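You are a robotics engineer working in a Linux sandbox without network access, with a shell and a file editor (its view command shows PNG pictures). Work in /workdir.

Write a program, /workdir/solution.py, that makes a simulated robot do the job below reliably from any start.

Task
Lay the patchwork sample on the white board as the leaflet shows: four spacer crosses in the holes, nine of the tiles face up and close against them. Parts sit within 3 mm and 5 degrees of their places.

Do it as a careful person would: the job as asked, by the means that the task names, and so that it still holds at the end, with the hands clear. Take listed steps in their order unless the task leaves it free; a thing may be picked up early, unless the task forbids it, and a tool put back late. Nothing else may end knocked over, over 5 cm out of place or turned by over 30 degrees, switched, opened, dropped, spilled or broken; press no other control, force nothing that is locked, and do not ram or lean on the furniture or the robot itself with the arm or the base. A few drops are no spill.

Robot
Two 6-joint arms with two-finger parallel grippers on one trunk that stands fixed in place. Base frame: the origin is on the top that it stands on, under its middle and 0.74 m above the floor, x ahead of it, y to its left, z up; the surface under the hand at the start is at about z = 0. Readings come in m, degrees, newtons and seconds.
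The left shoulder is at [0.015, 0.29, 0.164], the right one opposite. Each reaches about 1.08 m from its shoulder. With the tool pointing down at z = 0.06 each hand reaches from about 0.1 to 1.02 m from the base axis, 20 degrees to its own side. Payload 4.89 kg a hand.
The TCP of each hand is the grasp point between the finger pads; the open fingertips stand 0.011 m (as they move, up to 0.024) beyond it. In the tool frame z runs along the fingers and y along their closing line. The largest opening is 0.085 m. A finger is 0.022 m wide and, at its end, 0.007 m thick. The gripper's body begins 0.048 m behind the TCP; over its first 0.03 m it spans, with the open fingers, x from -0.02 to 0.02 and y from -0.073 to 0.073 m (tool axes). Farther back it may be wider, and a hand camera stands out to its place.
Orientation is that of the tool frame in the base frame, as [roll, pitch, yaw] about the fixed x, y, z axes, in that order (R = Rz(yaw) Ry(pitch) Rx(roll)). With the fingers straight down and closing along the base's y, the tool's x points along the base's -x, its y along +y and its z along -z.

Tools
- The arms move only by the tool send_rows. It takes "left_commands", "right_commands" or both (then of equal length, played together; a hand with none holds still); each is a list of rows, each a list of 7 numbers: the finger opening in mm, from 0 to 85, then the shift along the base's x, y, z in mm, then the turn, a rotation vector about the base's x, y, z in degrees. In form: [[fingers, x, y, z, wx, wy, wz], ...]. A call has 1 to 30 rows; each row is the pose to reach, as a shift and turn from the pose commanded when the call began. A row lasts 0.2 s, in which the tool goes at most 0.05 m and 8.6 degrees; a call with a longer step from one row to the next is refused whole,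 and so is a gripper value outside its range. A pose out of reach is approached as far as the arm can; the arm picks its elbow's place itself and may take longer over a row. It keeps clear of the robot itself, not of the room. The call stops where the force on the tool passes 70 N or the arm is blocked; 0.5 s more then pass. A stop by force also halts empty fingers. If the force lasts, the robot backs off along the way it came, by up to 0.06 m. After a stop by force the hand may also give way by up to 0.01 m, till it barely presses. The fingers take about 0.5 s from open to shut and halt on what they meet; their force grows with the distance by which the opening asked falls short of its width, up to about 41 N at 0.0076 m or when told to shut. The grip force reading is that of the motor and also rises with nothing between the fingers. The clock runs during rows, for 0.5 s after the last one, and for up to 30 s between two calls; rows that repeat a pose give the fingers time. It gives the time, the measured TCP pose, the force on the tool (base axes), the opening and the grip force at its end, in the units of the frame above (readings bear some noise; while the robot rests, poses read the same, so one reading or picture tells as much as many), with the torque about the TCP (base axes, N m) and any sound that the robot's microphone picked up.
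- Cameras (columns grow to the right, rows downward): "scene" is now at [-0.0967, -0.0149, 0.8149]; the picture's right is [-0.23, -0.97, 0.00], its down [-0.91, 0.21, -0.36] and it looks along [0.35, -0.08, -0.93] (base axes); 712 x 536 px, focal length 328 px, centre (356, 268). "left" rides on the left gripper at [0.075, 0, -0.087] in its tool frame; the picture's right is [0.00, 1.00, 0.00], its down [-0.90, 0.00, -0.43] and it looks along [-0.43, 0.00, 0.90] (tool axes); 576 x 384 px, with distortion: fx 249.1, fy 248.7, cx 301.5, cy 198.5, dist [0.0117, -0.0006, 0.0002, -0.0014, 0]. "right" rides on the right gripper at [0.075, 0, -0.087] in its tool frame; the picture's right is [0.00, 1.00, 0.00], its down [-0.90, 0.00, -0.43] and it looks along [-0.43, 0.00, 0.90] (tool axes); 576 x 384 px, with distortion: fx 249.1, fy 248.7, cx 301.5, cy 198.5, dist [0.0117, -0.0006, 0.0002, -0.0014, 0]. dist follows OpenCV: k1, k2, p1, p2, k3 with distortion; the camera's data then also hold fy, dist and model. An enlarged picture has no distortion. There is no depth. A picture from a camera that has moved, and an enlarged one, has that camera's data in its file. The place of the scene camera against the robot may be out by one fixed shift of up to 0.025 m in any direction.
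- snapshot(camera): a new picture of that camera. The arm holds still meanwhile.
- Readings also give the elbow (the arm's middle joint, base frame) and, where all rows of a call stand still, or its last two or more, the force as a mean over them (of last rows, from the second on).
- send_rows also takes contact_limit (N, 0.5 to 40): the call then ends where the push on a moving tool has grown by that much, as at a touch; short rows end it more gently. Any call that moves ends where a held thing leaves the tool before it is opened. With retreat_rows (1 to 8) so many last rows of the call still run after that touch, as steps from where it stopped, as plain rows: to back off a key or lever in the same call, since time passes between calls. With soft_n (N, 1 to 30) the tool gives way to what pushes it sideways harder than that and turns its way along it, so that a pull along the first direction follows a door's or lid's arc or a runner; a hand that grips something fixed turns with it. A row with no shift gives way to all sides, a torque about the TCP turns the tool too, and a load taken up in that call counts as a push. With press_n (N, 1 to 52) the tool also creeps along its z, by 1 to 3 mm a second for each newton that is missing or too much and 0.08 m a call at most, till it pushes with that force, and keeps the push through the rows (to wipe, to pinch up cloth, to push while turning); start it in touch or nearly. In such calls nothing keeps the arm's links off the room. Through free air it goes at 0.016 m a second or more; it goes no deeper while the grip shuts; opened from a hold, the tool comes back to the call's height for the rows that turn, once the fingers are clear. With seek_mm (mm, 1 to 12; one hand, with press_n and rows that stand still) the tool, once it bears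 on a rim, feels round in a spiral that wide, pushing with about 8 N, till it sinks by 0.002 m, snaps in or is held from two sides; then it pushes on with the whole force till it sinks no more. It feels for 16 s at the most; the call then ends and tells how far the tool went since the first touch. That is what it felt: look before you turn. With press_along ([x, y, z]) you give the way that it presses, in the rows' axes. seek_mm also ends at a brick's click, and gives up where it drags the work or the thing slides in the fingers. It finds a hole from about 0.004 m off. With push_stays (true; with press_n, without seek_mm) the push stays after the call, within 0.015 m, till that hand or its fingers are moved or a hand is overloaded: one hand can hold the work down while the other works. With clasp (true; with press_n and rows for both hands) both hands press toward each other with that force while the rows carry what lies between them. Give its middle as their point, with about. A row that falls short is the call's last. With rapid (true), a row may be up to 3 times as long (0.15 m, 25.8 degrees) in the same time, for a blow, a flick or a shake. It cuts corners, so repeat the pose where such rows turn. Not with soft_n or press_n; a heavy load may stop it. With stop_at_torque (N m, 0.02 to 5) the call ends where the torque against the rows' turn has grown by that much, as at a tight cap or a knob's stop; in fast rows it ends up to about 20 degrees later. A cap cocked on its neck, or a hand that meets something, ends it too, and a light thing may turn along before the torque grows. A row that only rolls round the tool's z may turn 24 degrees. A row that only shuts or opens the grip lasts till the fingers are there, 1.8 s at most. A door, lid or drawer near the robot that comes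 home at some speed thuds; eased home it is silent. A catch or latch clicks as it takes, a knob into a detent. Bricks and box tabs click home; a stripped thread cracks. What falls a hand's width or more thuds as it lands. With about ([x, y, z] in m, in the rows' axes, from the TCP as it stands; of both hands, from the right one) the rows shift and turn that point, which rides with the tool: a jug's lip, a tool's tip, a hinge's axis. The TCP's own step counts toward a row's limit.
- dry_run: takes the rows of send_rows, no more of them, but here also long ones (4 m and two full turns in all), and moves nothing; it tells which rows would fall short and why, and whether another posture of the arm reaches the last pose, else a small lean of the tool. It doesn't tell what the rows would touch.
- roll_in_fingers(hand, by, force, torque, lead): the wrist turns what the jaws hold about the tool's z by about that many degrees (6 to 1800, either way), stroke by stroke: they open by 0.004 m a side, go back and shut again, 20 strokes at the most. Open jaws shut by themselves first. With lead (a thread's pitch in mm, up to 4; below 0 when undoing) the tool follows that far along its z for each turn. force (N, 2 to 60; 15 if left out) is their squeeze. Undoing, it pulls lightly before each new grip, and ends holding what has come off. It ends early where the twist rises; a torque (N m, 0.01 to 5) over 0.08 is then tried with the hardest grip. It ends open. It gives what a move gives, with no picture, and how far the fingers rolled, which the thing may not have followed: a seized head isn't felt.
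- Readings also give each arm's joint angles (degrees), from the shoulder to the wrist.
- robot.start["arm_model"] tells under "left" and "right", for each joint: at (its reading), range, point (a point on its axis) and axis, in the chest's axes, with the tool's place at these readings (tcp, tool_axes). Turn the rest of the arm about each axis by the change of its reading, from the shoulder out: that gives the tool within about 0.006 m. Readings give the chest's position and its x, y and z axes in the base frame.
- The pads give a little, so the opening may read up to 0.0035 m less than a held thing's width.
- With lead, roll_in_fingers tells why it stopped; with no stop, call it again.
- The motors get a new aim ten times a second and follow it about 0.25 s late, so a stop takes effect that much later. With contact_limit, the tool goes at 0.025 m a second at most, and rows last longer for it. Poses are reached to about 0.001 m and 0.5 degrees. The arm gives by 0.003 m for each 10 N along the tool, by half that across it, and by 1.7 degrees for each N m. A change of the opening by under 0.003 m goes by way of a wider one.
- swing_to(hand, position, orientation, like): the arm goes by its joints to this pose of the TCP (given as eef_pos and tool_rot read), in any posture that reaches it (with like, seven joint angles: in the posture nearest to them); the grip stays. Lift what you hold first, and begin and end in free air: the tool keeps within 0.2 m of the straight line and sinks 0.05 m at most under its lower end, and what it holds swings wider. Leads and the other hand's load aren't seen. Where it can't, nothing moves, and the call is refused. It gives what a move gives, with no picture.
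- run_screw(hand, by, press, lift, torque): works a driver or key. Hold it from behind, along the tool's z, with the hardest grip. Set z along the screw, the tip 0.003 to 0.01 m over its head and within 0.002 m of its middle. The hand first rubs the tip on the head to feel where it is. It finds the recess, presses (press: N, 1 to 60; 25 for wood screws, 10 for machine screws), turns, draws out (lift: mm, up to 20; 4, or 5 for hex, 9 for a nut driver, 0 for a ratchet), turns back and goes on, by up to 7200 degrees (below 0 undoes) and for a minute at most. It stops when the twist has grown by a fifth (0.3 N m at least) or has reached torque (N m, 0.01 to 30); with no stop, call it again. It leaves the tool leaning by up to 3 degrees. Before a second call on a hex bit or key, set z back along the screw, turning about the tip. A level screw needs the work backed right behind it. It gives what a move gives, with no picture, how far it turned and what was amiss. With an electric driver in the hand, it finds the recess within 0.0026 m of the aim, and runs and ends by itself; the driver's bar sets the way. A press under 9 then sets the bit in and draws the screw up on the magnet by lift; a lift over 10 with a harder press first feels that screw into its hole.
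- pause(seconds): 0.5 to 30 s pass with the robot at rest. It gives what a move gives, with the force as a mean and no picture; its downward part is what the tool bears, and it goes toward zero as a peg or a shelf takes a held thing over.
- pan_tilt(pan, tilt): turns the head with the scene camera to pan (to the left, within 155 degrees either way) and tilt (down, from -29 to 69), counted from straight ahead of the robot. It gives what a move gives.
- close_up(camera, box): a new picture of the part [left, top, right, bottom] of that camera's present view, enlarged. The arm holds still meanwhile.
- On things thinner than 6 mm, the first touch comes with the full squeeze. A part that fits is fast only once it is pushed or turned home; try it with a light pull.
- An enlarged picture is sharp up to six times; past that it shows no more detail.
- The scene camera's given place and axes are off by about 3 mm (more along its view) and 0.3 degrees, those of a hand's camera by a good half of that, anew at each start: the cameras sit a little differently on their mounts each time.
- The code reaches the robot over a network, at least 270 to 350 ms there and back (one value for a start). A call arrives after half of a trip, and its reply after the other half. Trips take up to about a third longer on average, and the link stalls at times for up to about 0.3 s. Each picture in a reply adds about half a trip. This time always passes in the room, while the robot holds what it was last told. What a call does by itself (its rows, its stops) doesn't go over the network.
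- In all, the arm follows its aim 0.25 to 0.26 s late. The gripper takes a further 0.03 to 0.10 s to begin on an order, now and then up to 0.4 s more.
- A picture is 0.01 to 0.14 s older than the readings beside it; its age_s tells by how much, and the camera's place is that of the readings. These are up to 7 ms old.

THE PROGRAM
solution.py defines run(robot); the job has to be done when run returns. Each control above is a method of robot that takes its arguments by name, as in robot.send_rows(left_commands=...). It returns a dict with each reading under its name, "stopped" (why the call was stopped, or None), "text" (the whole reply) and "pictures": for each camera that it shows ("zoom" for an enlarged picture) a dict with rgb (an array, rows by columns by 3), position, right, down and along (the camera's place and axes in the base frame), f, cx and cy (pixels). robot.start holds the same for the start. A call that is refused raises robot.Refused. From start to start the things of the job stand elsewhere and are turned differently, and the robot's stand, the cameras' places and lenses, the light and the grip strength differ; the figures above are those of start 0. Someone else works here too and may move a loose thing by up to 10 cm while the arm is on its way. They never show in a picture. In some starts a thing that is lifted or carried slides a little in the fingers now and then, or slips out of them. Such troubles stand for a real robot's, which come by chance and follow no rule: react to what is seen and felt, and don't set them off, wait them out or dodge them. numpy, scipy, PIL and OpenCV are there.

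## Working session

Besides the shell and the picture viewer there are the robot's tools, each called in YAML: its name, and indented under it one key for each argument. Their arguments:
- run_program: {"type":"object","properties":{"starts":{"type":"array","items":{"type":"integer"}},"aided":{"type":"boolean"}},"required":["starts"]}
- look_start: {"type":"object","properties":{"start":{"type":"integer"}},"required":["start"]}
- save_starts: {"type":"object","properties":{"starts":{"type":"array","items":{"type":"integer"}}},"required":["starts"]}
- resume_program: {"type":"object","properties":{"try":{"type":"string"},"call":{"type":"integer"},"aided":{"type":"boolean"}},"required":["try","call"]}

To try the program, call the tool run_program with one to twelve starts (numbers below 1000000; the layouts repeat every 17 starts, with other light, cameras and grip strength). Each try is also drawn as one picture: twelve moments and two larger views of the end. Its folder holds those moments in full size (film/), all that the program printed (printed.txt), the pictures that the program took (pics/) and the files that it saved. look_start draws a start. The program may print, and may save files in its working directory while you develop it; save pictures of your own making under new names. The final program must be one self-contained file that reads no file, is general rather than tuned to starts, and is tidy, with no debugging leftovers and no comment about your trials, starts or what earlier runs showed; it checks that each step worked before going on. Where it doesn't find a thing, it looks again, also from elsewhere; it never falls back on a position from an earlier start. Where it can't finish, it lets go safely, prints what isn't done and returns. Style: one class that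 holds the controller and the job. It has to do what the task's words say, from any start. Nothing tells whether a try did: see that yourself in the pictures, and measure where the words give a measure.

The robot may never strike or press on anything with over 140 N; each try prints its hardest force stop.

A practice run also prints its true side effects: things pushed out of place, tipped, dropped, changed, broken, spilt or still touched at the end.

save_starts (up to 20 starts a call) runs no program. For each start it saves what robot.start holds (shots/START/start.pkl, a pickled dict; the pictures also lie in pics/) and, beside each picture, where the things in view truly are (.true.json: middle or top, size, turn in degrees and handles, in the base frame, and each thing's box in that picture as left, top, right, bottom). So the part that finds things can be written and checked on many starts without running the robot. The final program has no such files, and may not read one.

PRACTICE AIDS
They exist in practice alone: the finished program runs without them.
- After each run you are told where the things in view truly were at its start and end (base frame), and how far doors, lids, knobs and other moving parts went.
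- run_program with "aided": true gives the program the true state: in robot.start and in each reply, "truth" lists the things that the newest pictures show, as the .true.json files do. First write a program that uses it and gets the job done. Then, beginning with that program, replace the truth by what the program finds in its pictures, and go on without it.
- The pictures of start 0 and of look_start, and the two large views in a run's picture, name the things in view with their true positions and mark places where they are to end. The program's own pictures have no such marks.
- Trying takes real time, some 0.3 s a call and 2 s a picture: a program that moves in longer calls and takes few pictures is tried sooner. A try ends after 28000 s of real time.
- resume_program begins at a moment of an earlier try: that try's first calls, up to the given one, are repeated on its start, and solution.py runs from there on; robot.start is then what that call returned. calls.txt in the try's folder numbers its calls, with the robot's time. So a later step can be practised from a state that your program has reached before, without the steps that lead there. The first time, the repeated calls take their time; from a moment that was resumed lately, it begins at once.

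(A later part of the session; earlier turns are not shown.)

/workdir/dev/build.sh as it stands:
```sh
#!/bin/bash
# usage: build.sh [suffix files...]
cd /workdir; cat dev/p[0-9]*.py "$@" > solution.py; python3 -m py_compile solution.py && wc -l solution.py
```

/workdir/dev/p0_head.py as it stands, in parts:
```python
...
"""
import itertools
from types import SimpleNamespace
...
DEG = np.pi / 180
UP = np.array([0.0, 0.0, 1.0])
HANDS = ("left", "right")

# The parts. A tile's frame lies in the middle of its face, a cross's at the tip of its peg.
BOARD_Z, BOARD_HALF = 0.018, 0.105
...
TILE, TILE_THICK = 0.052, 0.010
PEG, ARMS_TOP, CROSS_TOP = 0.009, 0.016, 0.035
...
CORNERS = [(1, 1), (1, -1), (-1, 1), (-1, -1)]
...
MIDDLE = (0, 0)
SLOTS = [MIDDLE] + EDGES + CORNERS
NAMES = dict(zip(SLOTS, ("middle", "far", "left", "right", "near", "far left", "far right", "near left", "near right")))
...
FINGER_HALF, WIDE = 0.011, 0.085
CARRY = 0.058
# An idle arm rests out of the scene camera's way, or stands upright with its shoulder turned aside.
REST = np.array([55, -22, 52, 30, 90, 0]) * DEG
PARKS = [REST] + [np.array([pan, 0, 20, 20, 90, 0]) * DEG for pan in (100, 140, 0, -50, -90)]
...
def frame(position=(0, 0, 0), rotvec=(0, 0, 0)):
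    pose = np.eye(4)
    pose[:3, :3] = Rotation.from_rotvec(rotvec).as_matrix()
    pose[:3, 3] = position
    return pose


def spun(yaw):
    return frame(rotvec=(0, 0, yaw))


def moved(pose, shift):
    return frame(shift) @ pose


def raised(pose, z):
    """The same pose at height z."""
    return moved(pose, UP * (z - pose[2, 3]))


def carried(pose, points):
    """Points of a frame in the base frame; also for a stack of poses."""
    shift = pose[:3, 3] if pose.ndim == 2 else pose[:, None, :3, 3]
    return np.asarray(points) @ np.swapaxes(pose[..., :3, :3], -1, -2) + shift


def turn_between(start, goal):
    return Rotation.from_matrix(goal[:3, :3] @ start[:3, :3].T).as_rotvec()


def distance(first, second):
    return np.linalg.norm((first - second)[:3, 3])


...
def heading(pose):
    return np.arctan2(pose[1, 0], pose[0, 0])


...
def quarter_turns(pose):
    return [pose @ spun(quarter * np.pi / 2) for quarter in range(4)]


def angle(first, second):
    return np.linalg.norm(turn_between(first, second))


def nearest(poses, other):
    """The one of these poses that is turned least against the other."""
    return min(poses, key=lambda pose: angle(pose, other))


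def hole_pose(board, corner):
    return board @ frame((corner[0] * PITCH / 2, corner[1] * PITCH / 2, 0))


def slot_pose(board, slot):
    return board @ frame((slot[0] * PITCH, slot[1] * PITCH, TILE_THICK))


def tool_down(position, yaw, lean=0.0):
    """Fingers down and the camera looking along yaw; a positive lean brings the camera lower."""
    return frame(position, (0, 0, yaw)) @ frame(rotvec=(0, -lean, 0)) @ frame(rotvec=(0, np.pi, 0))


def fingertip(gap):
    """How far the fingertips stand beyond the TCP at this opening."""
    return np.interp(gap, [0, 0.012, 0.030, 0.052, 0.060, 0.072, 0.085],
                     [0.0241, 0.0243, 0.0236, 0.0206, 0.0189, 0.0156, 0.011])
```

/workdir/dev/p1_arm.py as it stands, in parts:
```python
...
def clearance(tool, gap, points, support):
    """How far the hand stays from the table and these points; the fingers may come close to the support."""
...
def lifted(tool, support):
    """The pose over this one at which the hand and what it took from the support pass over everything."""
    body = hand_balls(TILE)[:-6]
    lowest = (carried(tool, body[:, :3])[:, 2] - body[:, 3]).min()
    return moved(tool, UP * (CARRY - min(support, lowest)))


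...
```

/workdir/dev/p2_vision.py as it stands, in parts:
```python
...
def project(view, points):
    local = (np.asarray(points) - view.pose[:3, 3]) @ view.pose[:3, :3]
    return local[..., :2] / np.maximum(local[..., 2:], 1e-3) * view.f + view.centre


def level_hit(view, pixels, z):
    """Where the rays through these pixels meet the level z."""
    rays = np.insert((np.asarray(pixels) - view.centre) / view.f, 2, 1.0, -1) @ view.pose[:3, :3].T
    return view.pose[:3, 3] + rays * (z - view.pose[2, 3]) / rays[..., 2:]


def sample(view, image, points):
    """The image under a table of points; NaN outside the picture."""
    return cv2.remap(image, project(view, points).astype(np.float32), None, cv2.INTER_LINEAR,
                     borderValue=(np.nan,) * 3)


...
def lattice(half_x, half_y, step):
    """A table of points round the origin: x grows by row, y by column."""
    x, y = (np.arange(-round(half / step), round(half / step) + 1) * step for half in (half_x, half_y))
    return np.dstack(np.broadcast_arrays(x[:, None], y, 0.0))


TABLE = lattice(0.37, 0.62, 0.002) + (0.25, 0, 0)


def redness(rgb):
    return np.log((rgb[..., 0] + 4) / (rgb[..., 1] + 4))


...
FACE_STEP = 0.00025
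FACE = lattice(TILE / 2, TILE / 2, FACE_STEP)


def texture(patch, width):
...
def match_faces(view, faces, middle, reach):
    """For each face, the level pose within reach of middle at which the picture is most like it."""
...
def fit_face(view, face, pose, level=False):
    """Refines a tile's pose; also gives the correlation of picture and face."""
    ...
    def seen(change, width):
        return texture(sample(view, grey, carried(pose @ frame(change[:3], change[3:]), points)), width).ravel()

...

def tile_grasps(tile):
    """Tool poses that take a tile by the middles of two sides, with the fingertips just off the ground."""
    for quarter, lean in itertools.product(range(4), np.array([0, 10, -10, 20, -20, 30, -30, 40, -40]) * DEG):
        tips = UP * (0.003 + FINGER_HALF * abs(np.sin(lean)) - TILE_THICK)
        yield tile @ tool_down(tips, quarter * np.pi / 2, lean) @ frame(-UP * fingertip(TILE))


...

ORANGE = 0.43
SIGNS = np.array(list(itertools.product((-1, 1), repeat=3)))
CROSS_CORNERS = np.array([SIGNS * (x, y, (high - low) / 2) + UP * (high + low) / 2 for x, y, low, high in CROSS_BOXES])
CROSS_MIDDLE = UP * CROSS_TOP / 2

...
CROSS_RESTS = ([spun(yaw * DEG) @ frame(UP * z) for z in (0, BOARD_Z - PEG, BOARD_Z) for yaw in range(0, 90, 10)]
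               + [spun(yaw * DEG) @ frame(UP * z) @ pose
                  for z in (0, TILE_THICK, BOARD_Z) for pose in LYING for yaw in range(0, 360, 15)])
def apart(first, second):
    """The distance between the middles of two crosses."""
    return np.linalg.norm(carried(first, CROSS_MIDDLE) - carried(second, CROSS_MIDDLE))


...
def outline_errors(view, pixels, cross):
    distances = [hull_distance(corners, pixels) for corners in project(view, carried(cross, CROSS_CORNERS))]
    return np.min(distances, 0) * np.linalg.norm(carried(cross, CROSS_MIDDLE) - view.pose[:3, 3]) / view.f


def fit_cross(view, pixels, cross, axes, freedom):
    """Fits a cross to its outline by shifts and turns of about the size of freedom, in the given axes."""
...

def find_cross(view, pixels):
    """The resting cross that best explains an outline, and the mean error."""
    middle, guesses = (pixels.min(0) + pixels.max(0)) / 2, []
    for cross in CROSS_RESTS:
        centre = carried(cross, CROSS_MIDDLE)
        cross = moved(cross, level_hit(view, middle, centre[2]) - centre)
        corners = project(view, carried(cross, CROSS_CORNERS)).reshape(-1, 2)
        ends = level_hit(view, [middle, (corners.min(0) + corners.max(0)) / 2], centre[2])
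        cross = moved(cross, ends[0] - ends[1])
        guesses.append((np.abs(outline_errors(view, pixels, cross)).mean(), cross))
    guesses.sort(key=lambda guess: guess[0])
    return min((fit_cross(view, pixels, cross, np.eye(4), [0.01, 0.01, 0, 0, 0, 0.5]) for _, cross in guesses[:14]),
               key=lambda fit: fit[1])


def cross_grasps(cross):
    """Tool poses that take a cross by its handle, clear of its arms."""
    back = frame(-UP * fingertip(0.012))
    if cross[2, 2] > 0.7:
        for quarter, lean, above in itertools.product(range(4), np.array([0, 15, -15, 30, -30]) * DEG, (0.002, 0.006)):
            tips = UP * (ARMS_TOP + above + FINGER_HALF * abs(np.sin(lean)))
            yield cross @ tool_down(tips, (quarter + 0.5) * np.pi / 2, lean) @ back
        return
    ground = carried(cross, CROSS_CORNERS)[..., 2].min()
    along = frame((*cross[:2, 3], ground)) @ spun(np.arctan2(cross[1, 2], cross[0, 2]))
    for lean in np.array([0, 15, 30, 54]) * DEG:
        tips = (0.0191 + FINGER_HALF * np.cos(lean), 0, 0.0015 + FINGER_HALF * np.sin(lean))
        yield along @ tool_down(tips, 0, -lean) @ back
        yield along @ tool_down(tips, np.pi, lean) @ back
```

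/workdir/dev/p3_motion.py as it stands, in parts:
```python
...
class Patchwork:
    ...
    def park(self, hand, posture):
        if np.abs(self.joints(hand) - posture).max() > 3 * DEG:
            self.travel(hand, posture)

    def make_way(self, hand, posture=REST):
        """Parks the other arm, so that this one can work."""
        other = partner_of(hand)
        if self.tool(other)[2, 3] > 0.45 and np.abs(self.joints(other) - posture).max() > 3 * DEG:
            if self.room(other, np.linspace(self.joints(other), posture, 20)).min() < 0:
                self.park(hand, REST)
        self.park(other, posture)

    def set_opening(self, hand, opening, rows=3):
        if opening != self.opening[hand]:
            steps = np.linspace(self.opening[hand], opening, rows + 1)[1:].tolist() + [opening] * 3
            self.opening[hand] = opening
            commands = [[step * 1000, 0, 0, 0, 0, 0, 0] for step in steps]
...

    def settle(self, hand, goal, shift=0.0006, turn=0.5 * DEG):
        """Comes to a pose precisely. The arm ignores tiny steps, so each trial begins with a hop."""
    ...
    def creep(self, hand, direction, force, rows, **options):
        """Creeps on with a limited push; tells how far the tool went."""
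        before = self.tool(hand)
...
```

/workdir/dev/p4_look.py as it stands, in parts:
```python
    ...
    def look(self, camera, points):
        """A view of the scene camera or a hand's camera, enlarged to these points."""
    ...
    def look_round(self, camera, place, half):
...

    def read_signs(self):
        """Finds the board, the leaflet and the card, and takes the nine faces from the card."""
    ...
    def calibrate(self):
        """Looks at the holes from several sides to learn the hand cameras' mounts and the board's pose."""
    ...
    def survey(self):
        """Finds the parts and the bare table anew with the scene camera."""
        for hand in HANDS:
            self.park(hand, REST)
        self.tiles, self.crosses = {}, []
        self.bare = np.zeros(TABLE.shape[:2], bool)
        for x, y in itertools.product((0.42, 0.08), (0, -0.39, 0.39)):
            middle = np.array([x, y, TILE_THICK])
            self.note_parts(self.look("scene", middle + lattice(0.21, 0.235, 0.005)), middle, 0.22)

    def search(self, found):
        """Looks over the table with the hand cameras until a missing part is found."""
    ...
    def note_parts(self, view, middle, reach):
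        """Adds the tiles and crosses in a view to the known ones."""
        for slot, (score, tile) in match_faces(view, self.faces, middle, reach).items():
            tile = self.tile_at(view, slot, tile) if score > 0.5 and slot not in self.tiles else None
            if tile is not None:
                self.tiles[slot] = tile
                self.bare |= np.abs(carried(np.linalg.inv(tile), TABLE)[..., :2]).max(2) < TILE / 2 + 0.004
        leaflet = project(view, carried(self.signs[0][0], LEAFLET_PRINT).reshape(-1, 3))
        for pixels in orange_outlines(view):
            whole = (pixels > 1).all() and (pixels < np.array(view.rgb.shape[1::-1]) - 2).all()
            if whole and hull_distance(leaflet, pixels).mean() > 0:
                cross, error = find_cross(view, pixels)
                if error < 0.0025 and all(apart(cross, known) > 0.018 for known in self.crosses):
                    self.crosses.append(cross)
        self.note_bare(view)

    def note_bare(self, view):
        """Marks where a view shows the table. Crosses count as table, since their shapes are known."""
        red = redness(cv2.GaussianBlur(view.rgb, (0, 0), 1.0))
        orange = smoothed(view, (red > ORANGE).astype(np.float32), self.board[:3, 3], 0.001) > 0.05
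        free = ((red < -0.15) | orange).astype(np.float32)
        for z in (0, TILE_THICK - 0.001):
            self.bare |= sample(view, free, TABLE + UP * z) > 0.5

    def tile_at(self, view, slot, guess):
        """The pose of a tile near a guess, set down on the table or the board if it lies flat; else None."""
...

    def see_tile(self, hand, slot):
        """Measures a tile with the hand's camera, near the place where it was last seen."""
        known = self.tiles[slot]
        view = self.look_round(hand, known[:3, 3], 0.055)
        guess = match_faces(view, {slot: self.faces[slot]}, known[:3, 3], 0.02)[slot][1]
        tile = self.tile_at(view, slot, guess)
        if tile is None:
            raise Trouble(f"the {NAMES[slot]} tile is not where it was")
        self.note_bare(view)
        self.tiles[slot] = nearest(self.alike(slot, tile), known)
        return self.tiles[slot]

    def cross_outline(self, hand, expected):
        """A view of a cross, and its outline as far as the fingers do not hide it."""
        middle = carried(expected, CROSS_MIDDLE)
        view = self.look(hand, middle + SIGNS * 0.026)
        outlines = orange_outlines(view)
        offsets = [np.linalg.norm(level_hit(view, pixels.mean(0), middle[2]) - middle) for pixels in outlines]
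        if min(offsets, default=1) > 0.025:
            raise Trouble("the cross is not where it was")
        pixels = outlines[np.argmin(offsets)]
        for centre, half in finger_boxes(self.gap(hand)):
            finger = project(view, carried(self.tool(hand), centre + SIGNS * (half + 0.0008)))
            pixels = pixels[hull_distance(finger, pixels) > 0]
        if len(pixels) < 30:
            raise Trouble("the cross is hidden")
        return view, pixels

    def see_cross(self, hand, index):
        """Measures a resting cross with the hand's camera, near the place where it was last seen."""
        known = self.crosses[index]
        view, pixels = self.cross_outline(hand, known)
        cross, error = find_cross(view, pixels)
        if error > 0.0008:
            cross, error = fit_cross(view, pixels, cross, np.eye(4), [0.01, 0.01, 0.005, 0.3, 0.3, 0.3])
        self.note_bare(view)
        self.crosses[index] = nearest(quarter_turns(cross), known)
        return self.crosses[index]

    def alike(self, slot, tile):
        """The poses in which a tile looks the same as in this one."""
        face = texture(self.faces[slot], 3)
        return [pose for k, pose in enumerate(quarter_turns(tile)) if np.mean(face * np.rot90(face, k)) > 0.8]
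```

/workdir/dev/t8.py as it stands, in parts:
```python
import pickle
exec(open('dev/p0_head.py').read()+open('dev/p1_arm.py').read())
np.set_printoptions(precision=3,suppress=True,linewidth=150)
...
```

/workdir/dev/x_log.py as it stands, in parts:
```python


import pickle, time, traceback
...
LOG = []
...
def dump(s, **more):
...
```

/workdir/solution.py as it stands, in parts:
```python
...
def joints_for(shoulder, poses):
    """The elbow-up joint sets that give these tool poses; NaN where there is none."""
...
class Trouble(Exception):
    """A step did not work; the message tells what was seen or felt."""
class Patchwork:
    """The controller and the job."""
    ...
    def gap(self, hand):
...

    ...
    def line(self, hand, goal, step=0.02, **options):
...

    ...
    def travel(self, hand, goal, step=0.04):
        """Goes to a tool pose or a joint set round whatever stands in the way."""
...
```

```bash
cd /workdir; python3 - <<'EOF'
s=open('dev/p2_vision.py').read()
s=s.replace('''FACE = lattice(TILE / 2, TILE / 2, FACE_STEP)
''','''FACE = lattice(TILE / 2, TILE / 2, FACE_STEP)
TILE_POINTS = np.vstack([FACE[::8, ::8].reshape(-1, 3), SIGNS * (TILE, TILE, TILE_THICK) / 2 - UP * TILE_THICK / 2])
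''')
s=s.replace('''SIGNS = np.array(list(itertools.product((-1, 1), repeat=3)))
''','')
s=s.replace('''CROSS_MIDDLE = UP''','''CROSS_POINTS = np.vstack([CROSS_CORNERS[:, k] * share + CROSS_CORNERS[:, k + 1] * (1 - share)
                          for k in (0, 2, 4, 6) for share in np.linspace(0, 1, 6)] + [np.zeros(3)])
CROSS_MIDDLE = UP''')
a=s.index('def find_cross('); b=s.index('def cross_grasps(')
s=s[:a]+'''def find_cross(view, pixels):
    """The resting cross that best explains an outline and what is seen round it, and the mean error."""
    middle = (pixels.min(0) + pixels.max(0)) / 2
    columns, rows = np.clip(middle + (pixels - middle) * 1.3, 0, np.array(view.rgb.shape[1::-1]) - 1).astype(int).T
    table = np.mean(redness(view.rgb[rows, columns]) < GREEN)

    def cost(cross, error):
        return error + 0.0003 * abs(table - (carried(cross, CROSS_POINTS)[:, 2].min() < 0.004))

    guesses = []
    for cross in CROSS_RESTS:
        centre = carried(cross, CROSS_MIDDLE)
        cross = moved(cross, level_hit(view, middle, centre[2]) - centre)
        corners = project(view, carried(cross, CROSS_CORNERS)).reshape(-1, 2)
        ends = level_hit(view, [middle, (corners.min(0) + corners.max(0)) / 2], centre[2])
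        cross = moved(cross, ends[0] - ends[1])
        guesses.append((cross, np.abs(outline_errors(view, pixels, cross)).mean()))
    fits = [fit_cross(view, pixels, cross, np.eye(4), [0.01, 0.01, 0, 0, 0, 0.5])
            for cross, _ in sorted(guesses, key=lambda guess: cost(*guess))[:14]]
    return min(fits, key=lambda fit: cost(*fit))


'''+s[b:]
s=s.replace("ORANGE = 0.43\n","")
s=s.replace('''TABLE = lattice(0.37, 0.62, 0.002) + (0.25, 0, 0)
''','''TABLE = lattice(0.37, 0.62, 0.002) + (0.25, 0, 0)
GREEN, ORANGE = -0.15, 0.43  # the table's redness is below the one, a cross's above the other
''')
s=s.replace('''def tile_grasps(tile):''','''def new_tile(slot, pose):
    return SimpleNamespace(name=f"{NAMES[slot]} tile", slot=slot, pose=pose, points=TILE_POINTS, grasps=tile_grasps,
                           openings=(0.064, 0.058), widths=(0.047, 0.055), squeeze=0.040)


def underside(part, pose):
    return carried(pose, part.points)[:, 2].min()


def tile_grasps(tile):''')
s=s.replace('''def cross_grasps(cross):''','''def new_cross(pose):
    return SimpleNamespace(name="cross", slot=None, pose=pose, points=CROSS_POINTS, grasps=cross_grasps,
                           openings=(0.032, 0.024), widths=(0.008, 0.016), squeeze=0.0)


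def cross_grasps(cross):''')
open('dev/p2_vision.py','w').write(s)

s=open('dev/p0_head.py').read()
s=s.replace('''HANDS = ("left", "right")
''','''SIGNS = np.array(list(itertools.product((-1, 1), repeat=3)))
HANDS = ("left", "right")
''')
open('dev/p0_head.py','w').write(s)

s=open('dev/p4_look.py').read()
s=s.replace('''        self.tiles, self.crosses = {}, []
        self.bare''','''        view = self.look_round("scene", self.board[:3, 3], 0.11)
        handle = UP * (CROSS_TOP - 0.004) + lattice(0.002, 0.002, 0.001)
        self.crosses = [cross for cross in self.crosses if self.hole_of(cross)
                        and np.median(sample(view, redness(view.rgb), carried(cross.pose, handle))) > ORANGE]
        self.tiles = {}
        self.bare''')
s=s.replace("self.tiles[slot] = tile\n","self.tiles[slot] = new_tile(slot, tile)\n")
s=s.replace('''all(apart(cross, known) > 0.018 for known in self.crosses):
                    self.crosses.append(cross)''','''all(apart(cross, known.pose) > 0.018 for known in self.crosses):
                    self.crosses.append(new_cross(cross))''')
s=s.replace("(red < -0.15)","(red < GREEN)")
a=s.index('    def see_tile('); b=s.index('    def cross_outline(')
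s=s[:a]+s[b:]
a=s.index('    def see_cross('); b=s.index('    def alike(')
s=s[:a]+'''    def see(self, hand, part):
        """Measures a resting part with the hand's camera, near the place where it was last seen."""
        if part.slot is None:
            view, pixels = self.cross_outline(hand, part.pose)
            cross, error = find_cross(view, pixels)
            if error > 0.0008:
                cross = fit_cross(view, pixels, cross, np.eye(4), [0.01, 0.01, 0.005, 0.3, 0.3, 0.3])[0]
            part.pose = nearest(quarter_turns(cross), part.pose)
        else:
            view = self.look_round(hand, part.pose[:3, 3], 0.055)
            guess = match_faces(view, {part.slot: self.faces[part.slot]}, part.pose[:3, 3], 0.02)[part.slot][1]
            tile = self.tile_at(view, part.slot, guess)
            if tile is None:
                raise Trouble(f"the {part.name} is not where it was")
            part.pose = nearest(self.alike(part.slot, tile), part.pose)
        self.note_bare(view)

    def see_held(self, hand, part, grip):
        """Measures anew how the tool stands in the frame of the part that it holds."""
        self.check_hold(hand, part)
        expected = self.tool(hand) @ np.linalg.inv(grip)
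        if part.slot is None:
            view, pixels = self.cross_outline(hand, expected)
            pose, error = fit_cross(view, pixels, expected, self.tool(hand), [0.003, 0.001, 0.002, 0.01, 0.2, 0.03])
            good = error < 0.0006
        else:
            view = self.look(hand, carried(expected, SIGNS * (0.036, 0.036, 0.008)))
            pose, score = fit_face(view, self.faces[part.slot], expected)
            good = score > 0.7
        if not good:
            raise Trouble(f"the {part.name} does not sit in the fingers as expected")
        return np.linalg.inv(pose) @ self.tool(hand)

'''+s[b:]
open('dev/p4_look.py','w').write(s)
EOF
cat > dev/p5_job.py <<'EOF'

    # ------------------------------------------------------------ planning

    def obstacles(self, part):
        """Points on everything that stands on the table, but this part."""
        unknown = cv2.morphologyEx(np.uint8(~self.bare), cv2.MORPH_OPEN, np.ones((3, 3))) > 0
        points = [TABLE[unknown] + UP * BOARD_Z, carried(self.board, lattice(BOARD_HALF, BOARD_HALF, 0.003))]
        points += [carried(other.pose, other.points) for other in (*self.tiles.values(), *self.crosses)
                   if other is not part]
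        return np.vstack([some.reshape(-1, 3) for some in points])

    def effort(self, hand, tools, support, park):
        """What it costs an arm to come down to each of these poses; infinite where it has no room."""
        shoulder = self.shoulder[hand]
        joints = joints_for(shoulder, tools)
        above = joints_for(shoulder, np.array([lifted(tool, support) for tool in tools]))
        room = np.minimum(self.room(hand, joints, park), self.room(hand, above, park))
        cost = (np.maximum(0.015 - room, 0) / 0.005 + 2 * np.linalg.norm(tools[:, :3, 3] - shoulder, axis=1)
                + 0.1 * np.abs(joints[:, 5] - self.joints(hand)[5]) + 0.7 * (self.tool(hand)[2, 3] > 0.45))
        return np.where(room > 0, cost, np.inf)

    def picks(self, part, pose):
        """The ways to take a part that lies at this pose, the easiest first."""
        obstacles, support = self.obstacles(part), underside(part, pose)
        tools = np.array(list(part.grasps(pose)))
        arms = list(itertools.product(HANDS, PARKS))
        efforts = np.array([self.effort(hand, tools, support, park) + 2 * (park is not REST) for hand, park in arms])
        ways = []
        for tool, effort in zip(tools, efforts.T):
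            if np.isinf(effort.min()):
                continue
            free = np.array([clearance(tool, opening, obstacles, support) for opening in part.openings])
            tight = np.maximum(0.003 - free, 0) * 1000 + (0, 1) + 20 * (free < 0.0005)
            for hand in HANDS:
                best = min((k for k, arm in enumerate(arms) if arm[0] == hand), key=effort.__getitem__)
                ways.append(SimpleNamespace(hand=hand, park=arms[best][1], tool=tool, free=free[tight.argmin()],
                                            opening=part.openings[tight.argmin()],
                                            cost=effort[best] + tight.min() + np.arccos(-tool[2, 2].clip(-1)) * 6))
        return sorted((way for way in ways if np.isfinite(way.cost)), key=lambda way: way.cost)

    def puts(self, part, hand, grip, goals, park):
        """The goals at which this hand can put a part down and let go of it, the easiest first."""
        obstacles, tools = self.obstacles(part), np.array(goals) @ grip
        efforts = self.effort(hand, tools, BOARD_Z, park)
        for k in np.argsort(efforts):
            if np.isfinite(efforts[k]) and clearance(tools[k], part.openings[-1], obstacles, BOARD_Z) > 0.001:
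                yield goals[k]

    def direct_way(self, part, pose):
        for way in self.picks(part, pose):
            for way.goal in self.puts(part, way.hand, np.linalg.inv(pose) @ way.tool, self.homes(part), way.park):
                return way
        return None

    def plan(self, part):
        """A way to the part's place or, where no grasp allows that, to a stop from which one does."""
        direct = self.direct_way(part, part.pose)
        if direct and direct.free > 0.0005:
            return direct
        for way in self.picks(part, part.pose)[:4]:
            stops = self.puts(part, way.hand, np.linalg.inv(part.pose) @ way.tool, self.stops(part), way.park)
            for way.goal in itertools.islice(stops, 30):
                onward = self.direct_way(part, way.goal)
                if onward and onward.free > 0.0005:
                    return way
        if direct:
            return direct
        raise Trouble(f"no hand gets at the {part.name}")

    def homes(self, part):
        """The poses to which a part is brought. A corner tile stays out by a finger's thickness."""
        if part.slot is None:
            return [pose for corner in self.empty_holes()[:1]
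                    for pose in quarter_turns(moved(hole_pose(self.board, corner), -UP * PEG))]
        outs = [(0.013, 0.001), (0.001, 0.013)] if part.slot in CORNERS else [(0.0003, 0.0003)]
        return [pose for out in outs for pose in
                self.alike(part.slot, slot_pose(self.board, part.slot) @ frame((*np.multiply(out, part.slot), 0)))]

    def stops(self, part):
        """Free poses near the corners of the board, where a part can be put down and taken anew."""
        if part.slot is None:
            middle = carried(part.pose, CROSS_MIDDLE)
            rest, turns = moved(part.pose, (-middle[0], -middle[1], -underside(part, part.pose))), 12
        else:
            rest, turns = frame(UP * TILE_THICK), 4
        obstacles = self.obstacles(part)
        high = carried(np.linalg.inv(self.board), obstacles[obstacles[:, 2] > BOARD_Z + 0.003])
        return [self.board @ frame((*spot, 0)) @ spun(2 * np.pi * k / turns) @ rest
                for spot in np.multiply(CORNERS, 0.072) if not (np.abs(high[:, :2] - spot).max(1) < 0.03).any()
                for k in range(turns)]

    # ------------------------------------------------------------ handling

    def check_hold(self, hand, part):
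        if not part.widths[0] < self.gap(hand) < part.widths[1]:
            raise Trouble(f"the fingers are {self.gap(hand) * 1000:.0f} mm apart and do not hold the {part.name}")

    def descend(self, hand, tool):
        if not (self.line(hand, raised(tool, self.aim[hand][2, 3])) and self.line(hand, tool, 0.005, contact_limit=5)):
            raise Trouble(f"the {hand} hand was stopped on its way down: {self.state['stopped'] or 'it fell short'}")

    def rise(self, hand, support):
        """Goes straight up from the support to the height for carrying."""
        if not self.line(hand, lifted(self.aim[hand], support), 0.012):
            raise Trouble(f"the {hand} hand was stopped on its way up: {self.state['stopped'] or 'it fell short'}")

    def approach(self, part):
        """Brings a hand over a part and measures it; gives the way to take it, or None if it may stay."""
        for _ in range(4):
            way, before = self.plan(part), part.pose
            self.make_way(way.hand, way.park)
            self.set_opening(way.hand, way.opening)
            self.travel(way.hand, lifted(way.tool, underside(part, before)))
            self.see(way.hand, part)
            if self.nearly_home(part):
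                return None
            if distance(before, part.pose) < 0.004 and angle(before, part.pose) < 5 * DEG and way.free > 0.0005:
                way.tool = part.pose @ np.linalg.inv(before) @ way.tool
                return way
        raise Trouble(f"there is no room for the fingers at the {part.name}")

    def bring(self, part):
        """Takes a part, carries it to the planned goal and looks how it came to lie."""
        way = self.approach(part)
        if way is None:
            return
        hand, support = way.hand, underside(part, part.pose)
        self.descend(hand, way.tool)
        self.settle(hand, way.tool)
        self.held = hand, part, self.tool(hand)
        self.set_opening(hand, part.squeeze, rows=6)
        self.check_hold(hand, part)
        grip = np.linalg.inv(part.pose) @ self.tool(hand)
        self.rise(hand, support)
        self.check_hold(hand, part)
        self.travel(hand, lifted(way.goal @ grip, underside(part, way.goal)), 0.025)
        self.put(hand, part, grip, way.goal)
        self.set_opening(hand, part.openings[-1])
        self.held, part.pose = None, way.goal
        self.rise(hand, underside(part, way.goal))
        self.see(hand, part)

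    def put(self, hand, part, grip, goal):
        """Lowers a held part into its goal, measuring it in the fingers just before."""
        first_touch = (BOARD_Z if part.slot is None else BOARD_Z - PEG + CROSS_TOP) - underside(part, goal)
        start = moved(goal, UP * (first_touch + 0.012))
        for _ in range(4):
            self.descend(hand, start @ grip)
            before, grip = grip, self.see_held(hand, part, grip)
            if clearance(goal @ grip, part.openings[-1], self.obstacles(part), BOARD_Z) < 0:
                raise Trouble(f"the {part.name} has slid too far in the fingers")
            if distance(before, grip) > 0.003 or angle(before, grip) > 4 * DEG:
                self.line(hand, start @ grip, 0.01)
                continue
            self.settle(hand, start @ grip, 0.0015, 0.35 * DEG)
            if self.lower(hand, part, grip, goal, first_touch):
                return
            self.line(hand, moved(self.aim[hand], UP * (start @ grip - self.aim[hand])[2, 3]), 0.01)
        raise Trouble(f"the {part.name} does not go down into its place")

    def lower(self, hand, part, grip, goal, first_touch):
        """Creeps onto the vertical through the goal and down along it; tells whether the part got home."""
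        def to_go():
            return (goal - self.tool(hand) @ np.linalg.inv(grip))[:3, 3]

        for _ in range(8):
            if -to_go()[2] < first_touch + 0.003:
                break
            self.creep(hand, (*to_go()[:2], -0.003), 3, 2)
        for force in (3, 6):
            for _ in range(10):
                if self.creep(hand, -UP, force, int(np.clip(-to_go()[2] * 1000, 3, 20))) < 0.001:
                    break
            self.check_hold(hand, part)
            if -to_go()[2] < 0.002:
                return True
        self.creep(hand, -UP, 8, 4, seek_mm=2)
        self.check_hold(hand, part)
        return -to_go()[2] < 0.002

    def push(self, part, axis):
        """Pushes a tile against the crosses along an axis of the board, with the edges of both fingers."""
        inward = -part.slot[axis] * self.board[:3, axis]
        start = raised(part.pose, BOARD_Z + 0.003 + fingertip(PUSH_GAP))[:3, 3]
        start = start - inward * (TILE / 2 + FINGER_HALF + 0.006)
        tools = np.array([tool_down(start, np.arctan2(sign * inward[1], sign * inward[0])) for sign in (1, -1)])
        efforts = np.array([self.effort(hand, tools, BOARD_Z, REST) for hand in HANDS])
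        which, turn = np.unravel_index(efforts.argmin(), efforts.shape)
        hand, tool = HANDS[which], tools[turn]
        if np.isinf(efforts.min()) or clearance(tool, PUSH_GAP, self.obstacles(part), BOARD_Z) < 0.001:
            raise Trouble(f"there is no room to push the {part.name}")
        self.make_way(hand)
        self.set_opening(hand, PUSH_GAP)
        self.travel(hand, lifted(tool, BOARD_Z))
        self.descend(hand, tool)
        self.settle(hand, tool)
        end = moved(tool, inward * (0.006 + self.misfit(part)[axis]))
        self.line(hand, moved(end, -inward * 0.003), 0.002, contact_limit=4)
        for _ in range(6):
            left = (end - self.tool(hand))[:3, 3] @ inward
            if left < 0 or (self.creep(hand, inward, 2, 3) < 0.0003 and left < 0.001):
                break
        self.line(hand, moved(self.aim[hand], -inward * 0.004))
        self.rise(hand, BOARD_Z)
        part.pose = moved(part.pose, inward * self.misfit(part)[axis])
        self.set_opening(hand, part.openings[0])
        self.line(hand, moved(self.aim[hand], inward * (TILE / 2 + FINGER_HALF)))
        self.see(hand, part)

    def let_go(self):
        """Puts a held part back where it was taken and draws the hands up."""
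        if self.held:
            (hand, part, tool), self.held = self.held, None
            if self.gap(hand) > 0.004 and distance(self.tool(hand), tool) > 0.003:
                with contextlib.suppress(Trouble, self.robot.Refused):
                    self.line(hand, raised(self.aim[hand], max(self.aim[hand][2, 3], 0.10)), 0.012)
                    self.travel(hand, lifted(tool, underside(part, part.pose)), 0.025)
                    self.descend(hand, tool)
            self.set_opening(hand, max(part.openings[-1], min(self.gap(hand) + 0.008, WIDE)))
        for hand in HANDS:
            if self.aim[hand][2, 3] < 0.11:
                self.line(hand, raised(self.aim[hand], 0.11), 0.012)

    # ------------------------------------------------------------ the steps

    def hole_of(self, cross):
        """The hole in which a cross sits squarely, or None."""
        for corner in CORNERS:
            seat = moved(hole_pose(self.board, corner), -UP * PEG)
            if distance(seat, cross.pose) < 0.002 and angle(nearest(quarter_turns(cross.pose), seat), seat) < 4 * DEG:
                return corner
        return None

    def empty_holes(self):
        filled = [self.hole_of(cross) for cross in self.crosses]
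        return [corner for corner in CORNERS if corner not in filled]

    def misfit(self, tile):
        """A tile's offset from its slot along the board's axes, outward if it has an outer side; then its turn."""
        slot = slot_pose(self.board, tile.slot)
        x, y, z = carried(np.linalg.inv(slot), tile.pose[:3, 3])
        offsets = [offset * side if side else abs(offset) for offset, side in zip((x, y, z), (*tile.slot, 0))]
        return np.array([*offsets, angle(nearest(self.alike(tile.slot, tile.pose), slot), slot)])

    def in_place(self, slot):
        if slot not in self.tiles:
            return False
        misfit = self.misfit(self.tiles[slot])
        return np.linalg.norm(misfit[:3]) < 0.002 and misfit[3] < 3 * DEG

    def nearly_home(self, part):
        """Whether a part is in its place, or lies so that pushing it inward takes it there."""
        if part.slot is None:
            return self.hole_of(part) is not None
        *offsets, height, turn = self.misfit(part)
        low, high = sorted(offsets)
        limit = 0.015 if part.slot[np.argmax(offsets)] else 0.0015
        return height < 0.001 and turn < 5 * DEG and high < limit and (-0.0015 if high < 0.008 else -0.0002) < low < 0.003

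    def set_cross(self):
        def loose():
            return [cross for cross in self.crosses if not self.hole_of(cross)]

        self.search(loose)
        if not loose():
            raise Trouble("no loose cross is seen")
        cross = min(loose(), key=lambda one: distance(one.pose, self.board) - 0.1 * (one.pose[2, 2] < 0.7))
        for _ in range(3):
            self.bring(cross)
            if self.nearly_home(cross):
                return
        raise Trouble("the cross does not sit squarely in its hole")

    def lay_tile(self, slot):
        self.search(lambda: slot in self.tiles)
        if slot not in self.tiles:
            raise Trouble(f"the {NAMES[slot]} tile is not seen")
        tile = self.tiles[slot]
        for _ in range(6):
            outward = self.misfit(tile)[:2] * np.abs(slot)
            if not self.nearly_home(tile):
                self.bring(tile)
            elif outward.max() > 0.0008 or (slot != MIDDLE and not self.in_place(slot)):
                self.push(tile, np.argmax(outward + 0.01 * np.abs(slot)))
            else:
                break
        if not self.in_place(slot):
            raise Trouble(f"the {tile.name} does not lie in its place")

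    def still_to_do(self):
        """The steps that are not done, in the leaflet's order."""
        steps = [(f"the {NAMES[corner]} cross", self.set_cross) for corner in self.empty_holes()]
        return steps + [(f"the {NAMES[slot]} tile", functools.partial(self.lay_tile, slot))
                        for slot in SLOTS if not self.in_place(slot)]

    def prepare(self):
        for hand in HANDS:
            self.line(hand, raised(self.aim[hand], max(self.aim[hand][2, 3], 0.40)), 0.04)
        for hand in HANDS:
            self.park(hand, REST)
        self.read_signs()
        self.calibrate()

    def work(self):
        """Works through the steps; after any trouble, and at the end, it looks over the whole table again."""
        failures, ready = collections.Counter(), False
        for _ in range(30):
            step = "the preparation"
            try:
                if not ready:
                    self.prepare()
                    ready = True
                self.survey()
                if not self.still_to_do():
                    return
                while self.still_to_do():
                    step, action = self.still_to_do()[0]
                    action()
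            except (Trouble, self.robot.Refused) as trouble:
                print(f"Trouble with {step}: {trouble}.")
                self.let_go()
                failures[step] += 1
                if failures[step] == 6:
                    break
        left = [step for step, _ in self.still_to_do()] if ready else ["the whole sample"]
        print("Not done:", ", ".join(left) or "the last check")


def run(robot):
    Patchwork(robot).work()
EOF
sed -i 's/^import itertools$/import collections\nimport contextlib\nimport functools\nimport itertools/; s/^CARRY = 0.058/CARRY, PUSH_GAP = 0.058, 0.032/' dev/p0_head.py
cat > dev/x_trace.py <<'EOF'

def mm(v): return np.round(np.asarray(v)*1000,1).tolist()
def rv(a,b): return np.round(turn_between(a,b)/DEG,1).tolist()
def wrap(name, after):
    f=getattr(Patchwork,name)
    def g(self,*a,**k):
        pre=SimpleNamespace(t=time.process_time(),poses=[x.pose.copy() for x in a if hasattr(x,'slot')])
        r=f(self,*a,**k); msg=after(self,r,pre,*a,**k)
        if msg: TR.append(f"{self.state['time_s']:6.1f} #{self.robot.n} {name} {msg}")
        return r
    setattr(Patchwork,name,g)
TR=[]
_print=print
def print(*a): TR.append('!! '+' '.join(map(str,a))); _print(*a)
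def tilt(p): return round(np.arccos(np.clip(abs(p[2,2]),0,1))/DEG,1)
wrap('calibrate',lambda s,r,p: f"board {mm(s.board[:2,3])} {heading(s.board)/DEG:.2f} gains {[g.round(2).tolist() for g in s.gains.values()]}")
wrap('survey',lambda s,r,p: f"tiles {len(s.tiles)} crosses {[(mm(carried(c.pose,CROSS_MIDDLE)),tilt(c.pose)) for c in s.crosses]} misfits {[(k,mm(s.misfit(t)[:3]),round(s.misfit(t)[3]/DEG,1)) for k,t in s.tiles.items() if s.misfit(t)[:3].max()<.02]} cpu {time.process_time()-p.t:.1f}".replace('np.float64',''))
wrap('plan',lambda s,w,p,part: f"{part.name} at {mm(part.pose[:3,3])} {w.hand} park {w.park[0]/DEG:.0f} lean {tilt(w.tool)} open {w.opening} free {w.free*1000:.1f} cost {w.cost:.1f} goal {mm(carried(np.linalg.inv(s.board),w.goal[:3,3]))} cpu {time.process_time()-p.t:.1f}")
wrap('see',lambda s,r,p,h,part: f"v{len(LOG)-1} {part.name} {mm(part.pose[:3,3])} tilt {tilt(part.pose)} change {mm((part.pose-p.poses[0])[:3,3])} {rv(p.poses[0],part.pose)}")
wrap('see_held',lambda s,r,p,h,part,g: f"v{len(LOG)-1} {mm((np.linalg.inv(r)-np.linalg.inv(g))[:3,3])} {rv(np.linalg.inv(g),np.linalg.inv(r))} gap {s.gap(h)}")
wrap('settle',lambda s,r,p,h,goal,*a: f"{mm((s.tool(h)-goal)[:3,3])} {rv(goal,s.tool(h))}")
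wrap('creep',lambda s,r,p,h,d,f,n,**k: f"F{f} n{n} {k or ''} went {r*1000:.1f} at {mm(s.tool(h)[:3,3])} force {s.state.get(h+'_mean force')} {s.state['stopped'] or ''}")
wrap('lower',lambda s,r,p,h,part,grip,goal,ft: f"{r} off {mm((s.tool(h)@np.linalg.inv(grip)-goal)[:3,3])} {rv(goal,s.tool(h)@np.linalg.inv(grip))}")
wrap('push',lambda s,r,p,part,axis: f"{part.name} axis {axis} -> {mm(s.misfit(part)[:3])} {s.misfit(part)[3]/DEG:.1f}")
wrap('send',lambda s,r,p,h,poses,**k: None if r or 'press_n' in k else f"NOT REACHED {h} {k} {s.state['stopped']} off {mm((s.tool(h)-poses[-1])[:3,3])} {rv(poses[-1],s.tool(h))} force {s.state[h+'_wrist_force']}")
class Counting:
    def __init__(s,r): s.r=r; s.n=0; s.start=r.start; s.Refused=r.Refused
    def __getattr__(s,k):
        def f(**a):
            s.n+=1; r=getattr(s.r,k)(**a)
            for l in r.get('text','').splitlines():
                if any(w in l.lower() for w in ('sound','thud','heard','click','crack')): TR.append(f'   #{s.n} TEXT {l}')
            return r
        return f
def run(robot):
    s=Patchwork(Counting(robot))
    try: s.work()
    except Exception: print(traceback.format_exc())
    open('trace.txt','w').write('\n'.join(TR)+'\n')
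    for p in (*s.tiles.values(),*s.crosses): p.grasps=None
    s.held=None
    dump(s)
EOF
dev/build.sh dev/x_log.py dev/x_trace.py; python3 -c "
import sys; sys.path.insert(0,'dev'); from lib import *"; python3 -m pyflakes solution.py 2>&1 | head
```

```text
1356 solution.py
python3.13: No module named pyflakes
```

run_program:
  starts: [0]

```text
start 0: the program ran to its end; ended at 790 s after 377 calls; force stops 0; side effects: none; picture: runs/011_start0/film.png
truly, at the start (base frame, m): spacer cross middle [0.417, -0.238, 0.018], turned -27.0 degrees; spacer cross middle [0.45, -0.354, 0.027], turned -86.0 degrees; spacer cross middle [0.452, -0.399, 0.027], turned -86.0 degrees; spacer cross middle [0.35, -0.385, 0.018], turned 10.0 degrees; daisy tile middle [0.306, 0.268, 0.005], turned -77.0 degrees; trellis tile middle [0.281, -0.304, 0.005], turned 172.0 degrees; star tile middle [0.129, 0.28, 0.005], turned 76.0 degrees; diamond tile middle [0.42, 0.073, 0.005], turned -85.0 degrees; chequered tile middle [0.115, -0.076, 0.005], turned -140.0 degrees; petal tile middle [0.192, -0.268, 0.005], turned 136.0 degrees; lattice tile middle [0.429, 0.202, 0.005], turned 65.0 degrees; leaflet middle [0.6, 0.088, 0.133], turned -94.0 degrees; pattern card middle [0.62, -0.301, 0.111], turned -69.0 degrees; spacer stand middle [0.451, -0.376, 0.009], turned -86.0 degrees; striped tile middle [0.34, 0.08, 0.005], turned -90.0 degrees; cube pattern tile middle [0.25, 0.17, 0.005], turned -90.0 degrees
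truly, at the end (base frame, m): spacer cross middle [0.348, -0.072, 0.027], turned 90.0 degrees; spacer cross middle [0.348, -0.128, 0.027], turned 0.0 degrees; spacer cross middle [0.292, -0.128, 0.027], turned 0.0 degrees; spacer cross middle [0.292, -0.072, 0.027], turned 90.0 degrees; daisy tile middle [0.321, -0.1, 0.023], turned 180.0 degrees; trellis tile middle [0.376, -0.1, 0.023], turned -90.0 degrees; star tile middle [0.129, 0.28, 0.005], turned 76.0 degrees; wheel tile middle [0.104, -0.307, 0.005], turned -69.0 degrees; diamond tile middle [0.42, 0.073, 0.005], turned -85.0 degrees; chequered tile middle [0.115, -0.076, 0.005], turned -140.0 degrees; petal tile middle [0.192, -0.268, 0.005], turned 136.0 degrees; square pattern tile middle [0.272, -0.417, 0.005], turned -18.0 degrees; lattice tile middle [0.429, 0.202, 0.005], turned 65.0 degrees
Trouble with the far left cross: the cross is not where it was.
Trouble with the near left cross: the cross does not go down into its place.
Trouble with the left tile: no hand gets at the left tile.
Trouble with the left tile: no hand gets at the left tile.
Trouble with the left tile: no hand gets at the left tile.
Trouble with the left tile: no hand gets at the left tile.
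Trouble with the left tile: no hand gets at the left tile.
Trouble with the left tile: no hand gets at the left tile.
Not done: the left tile, the right tile, the near tile, the far left tile, the far right tile, the near left tile, the near right tile
```

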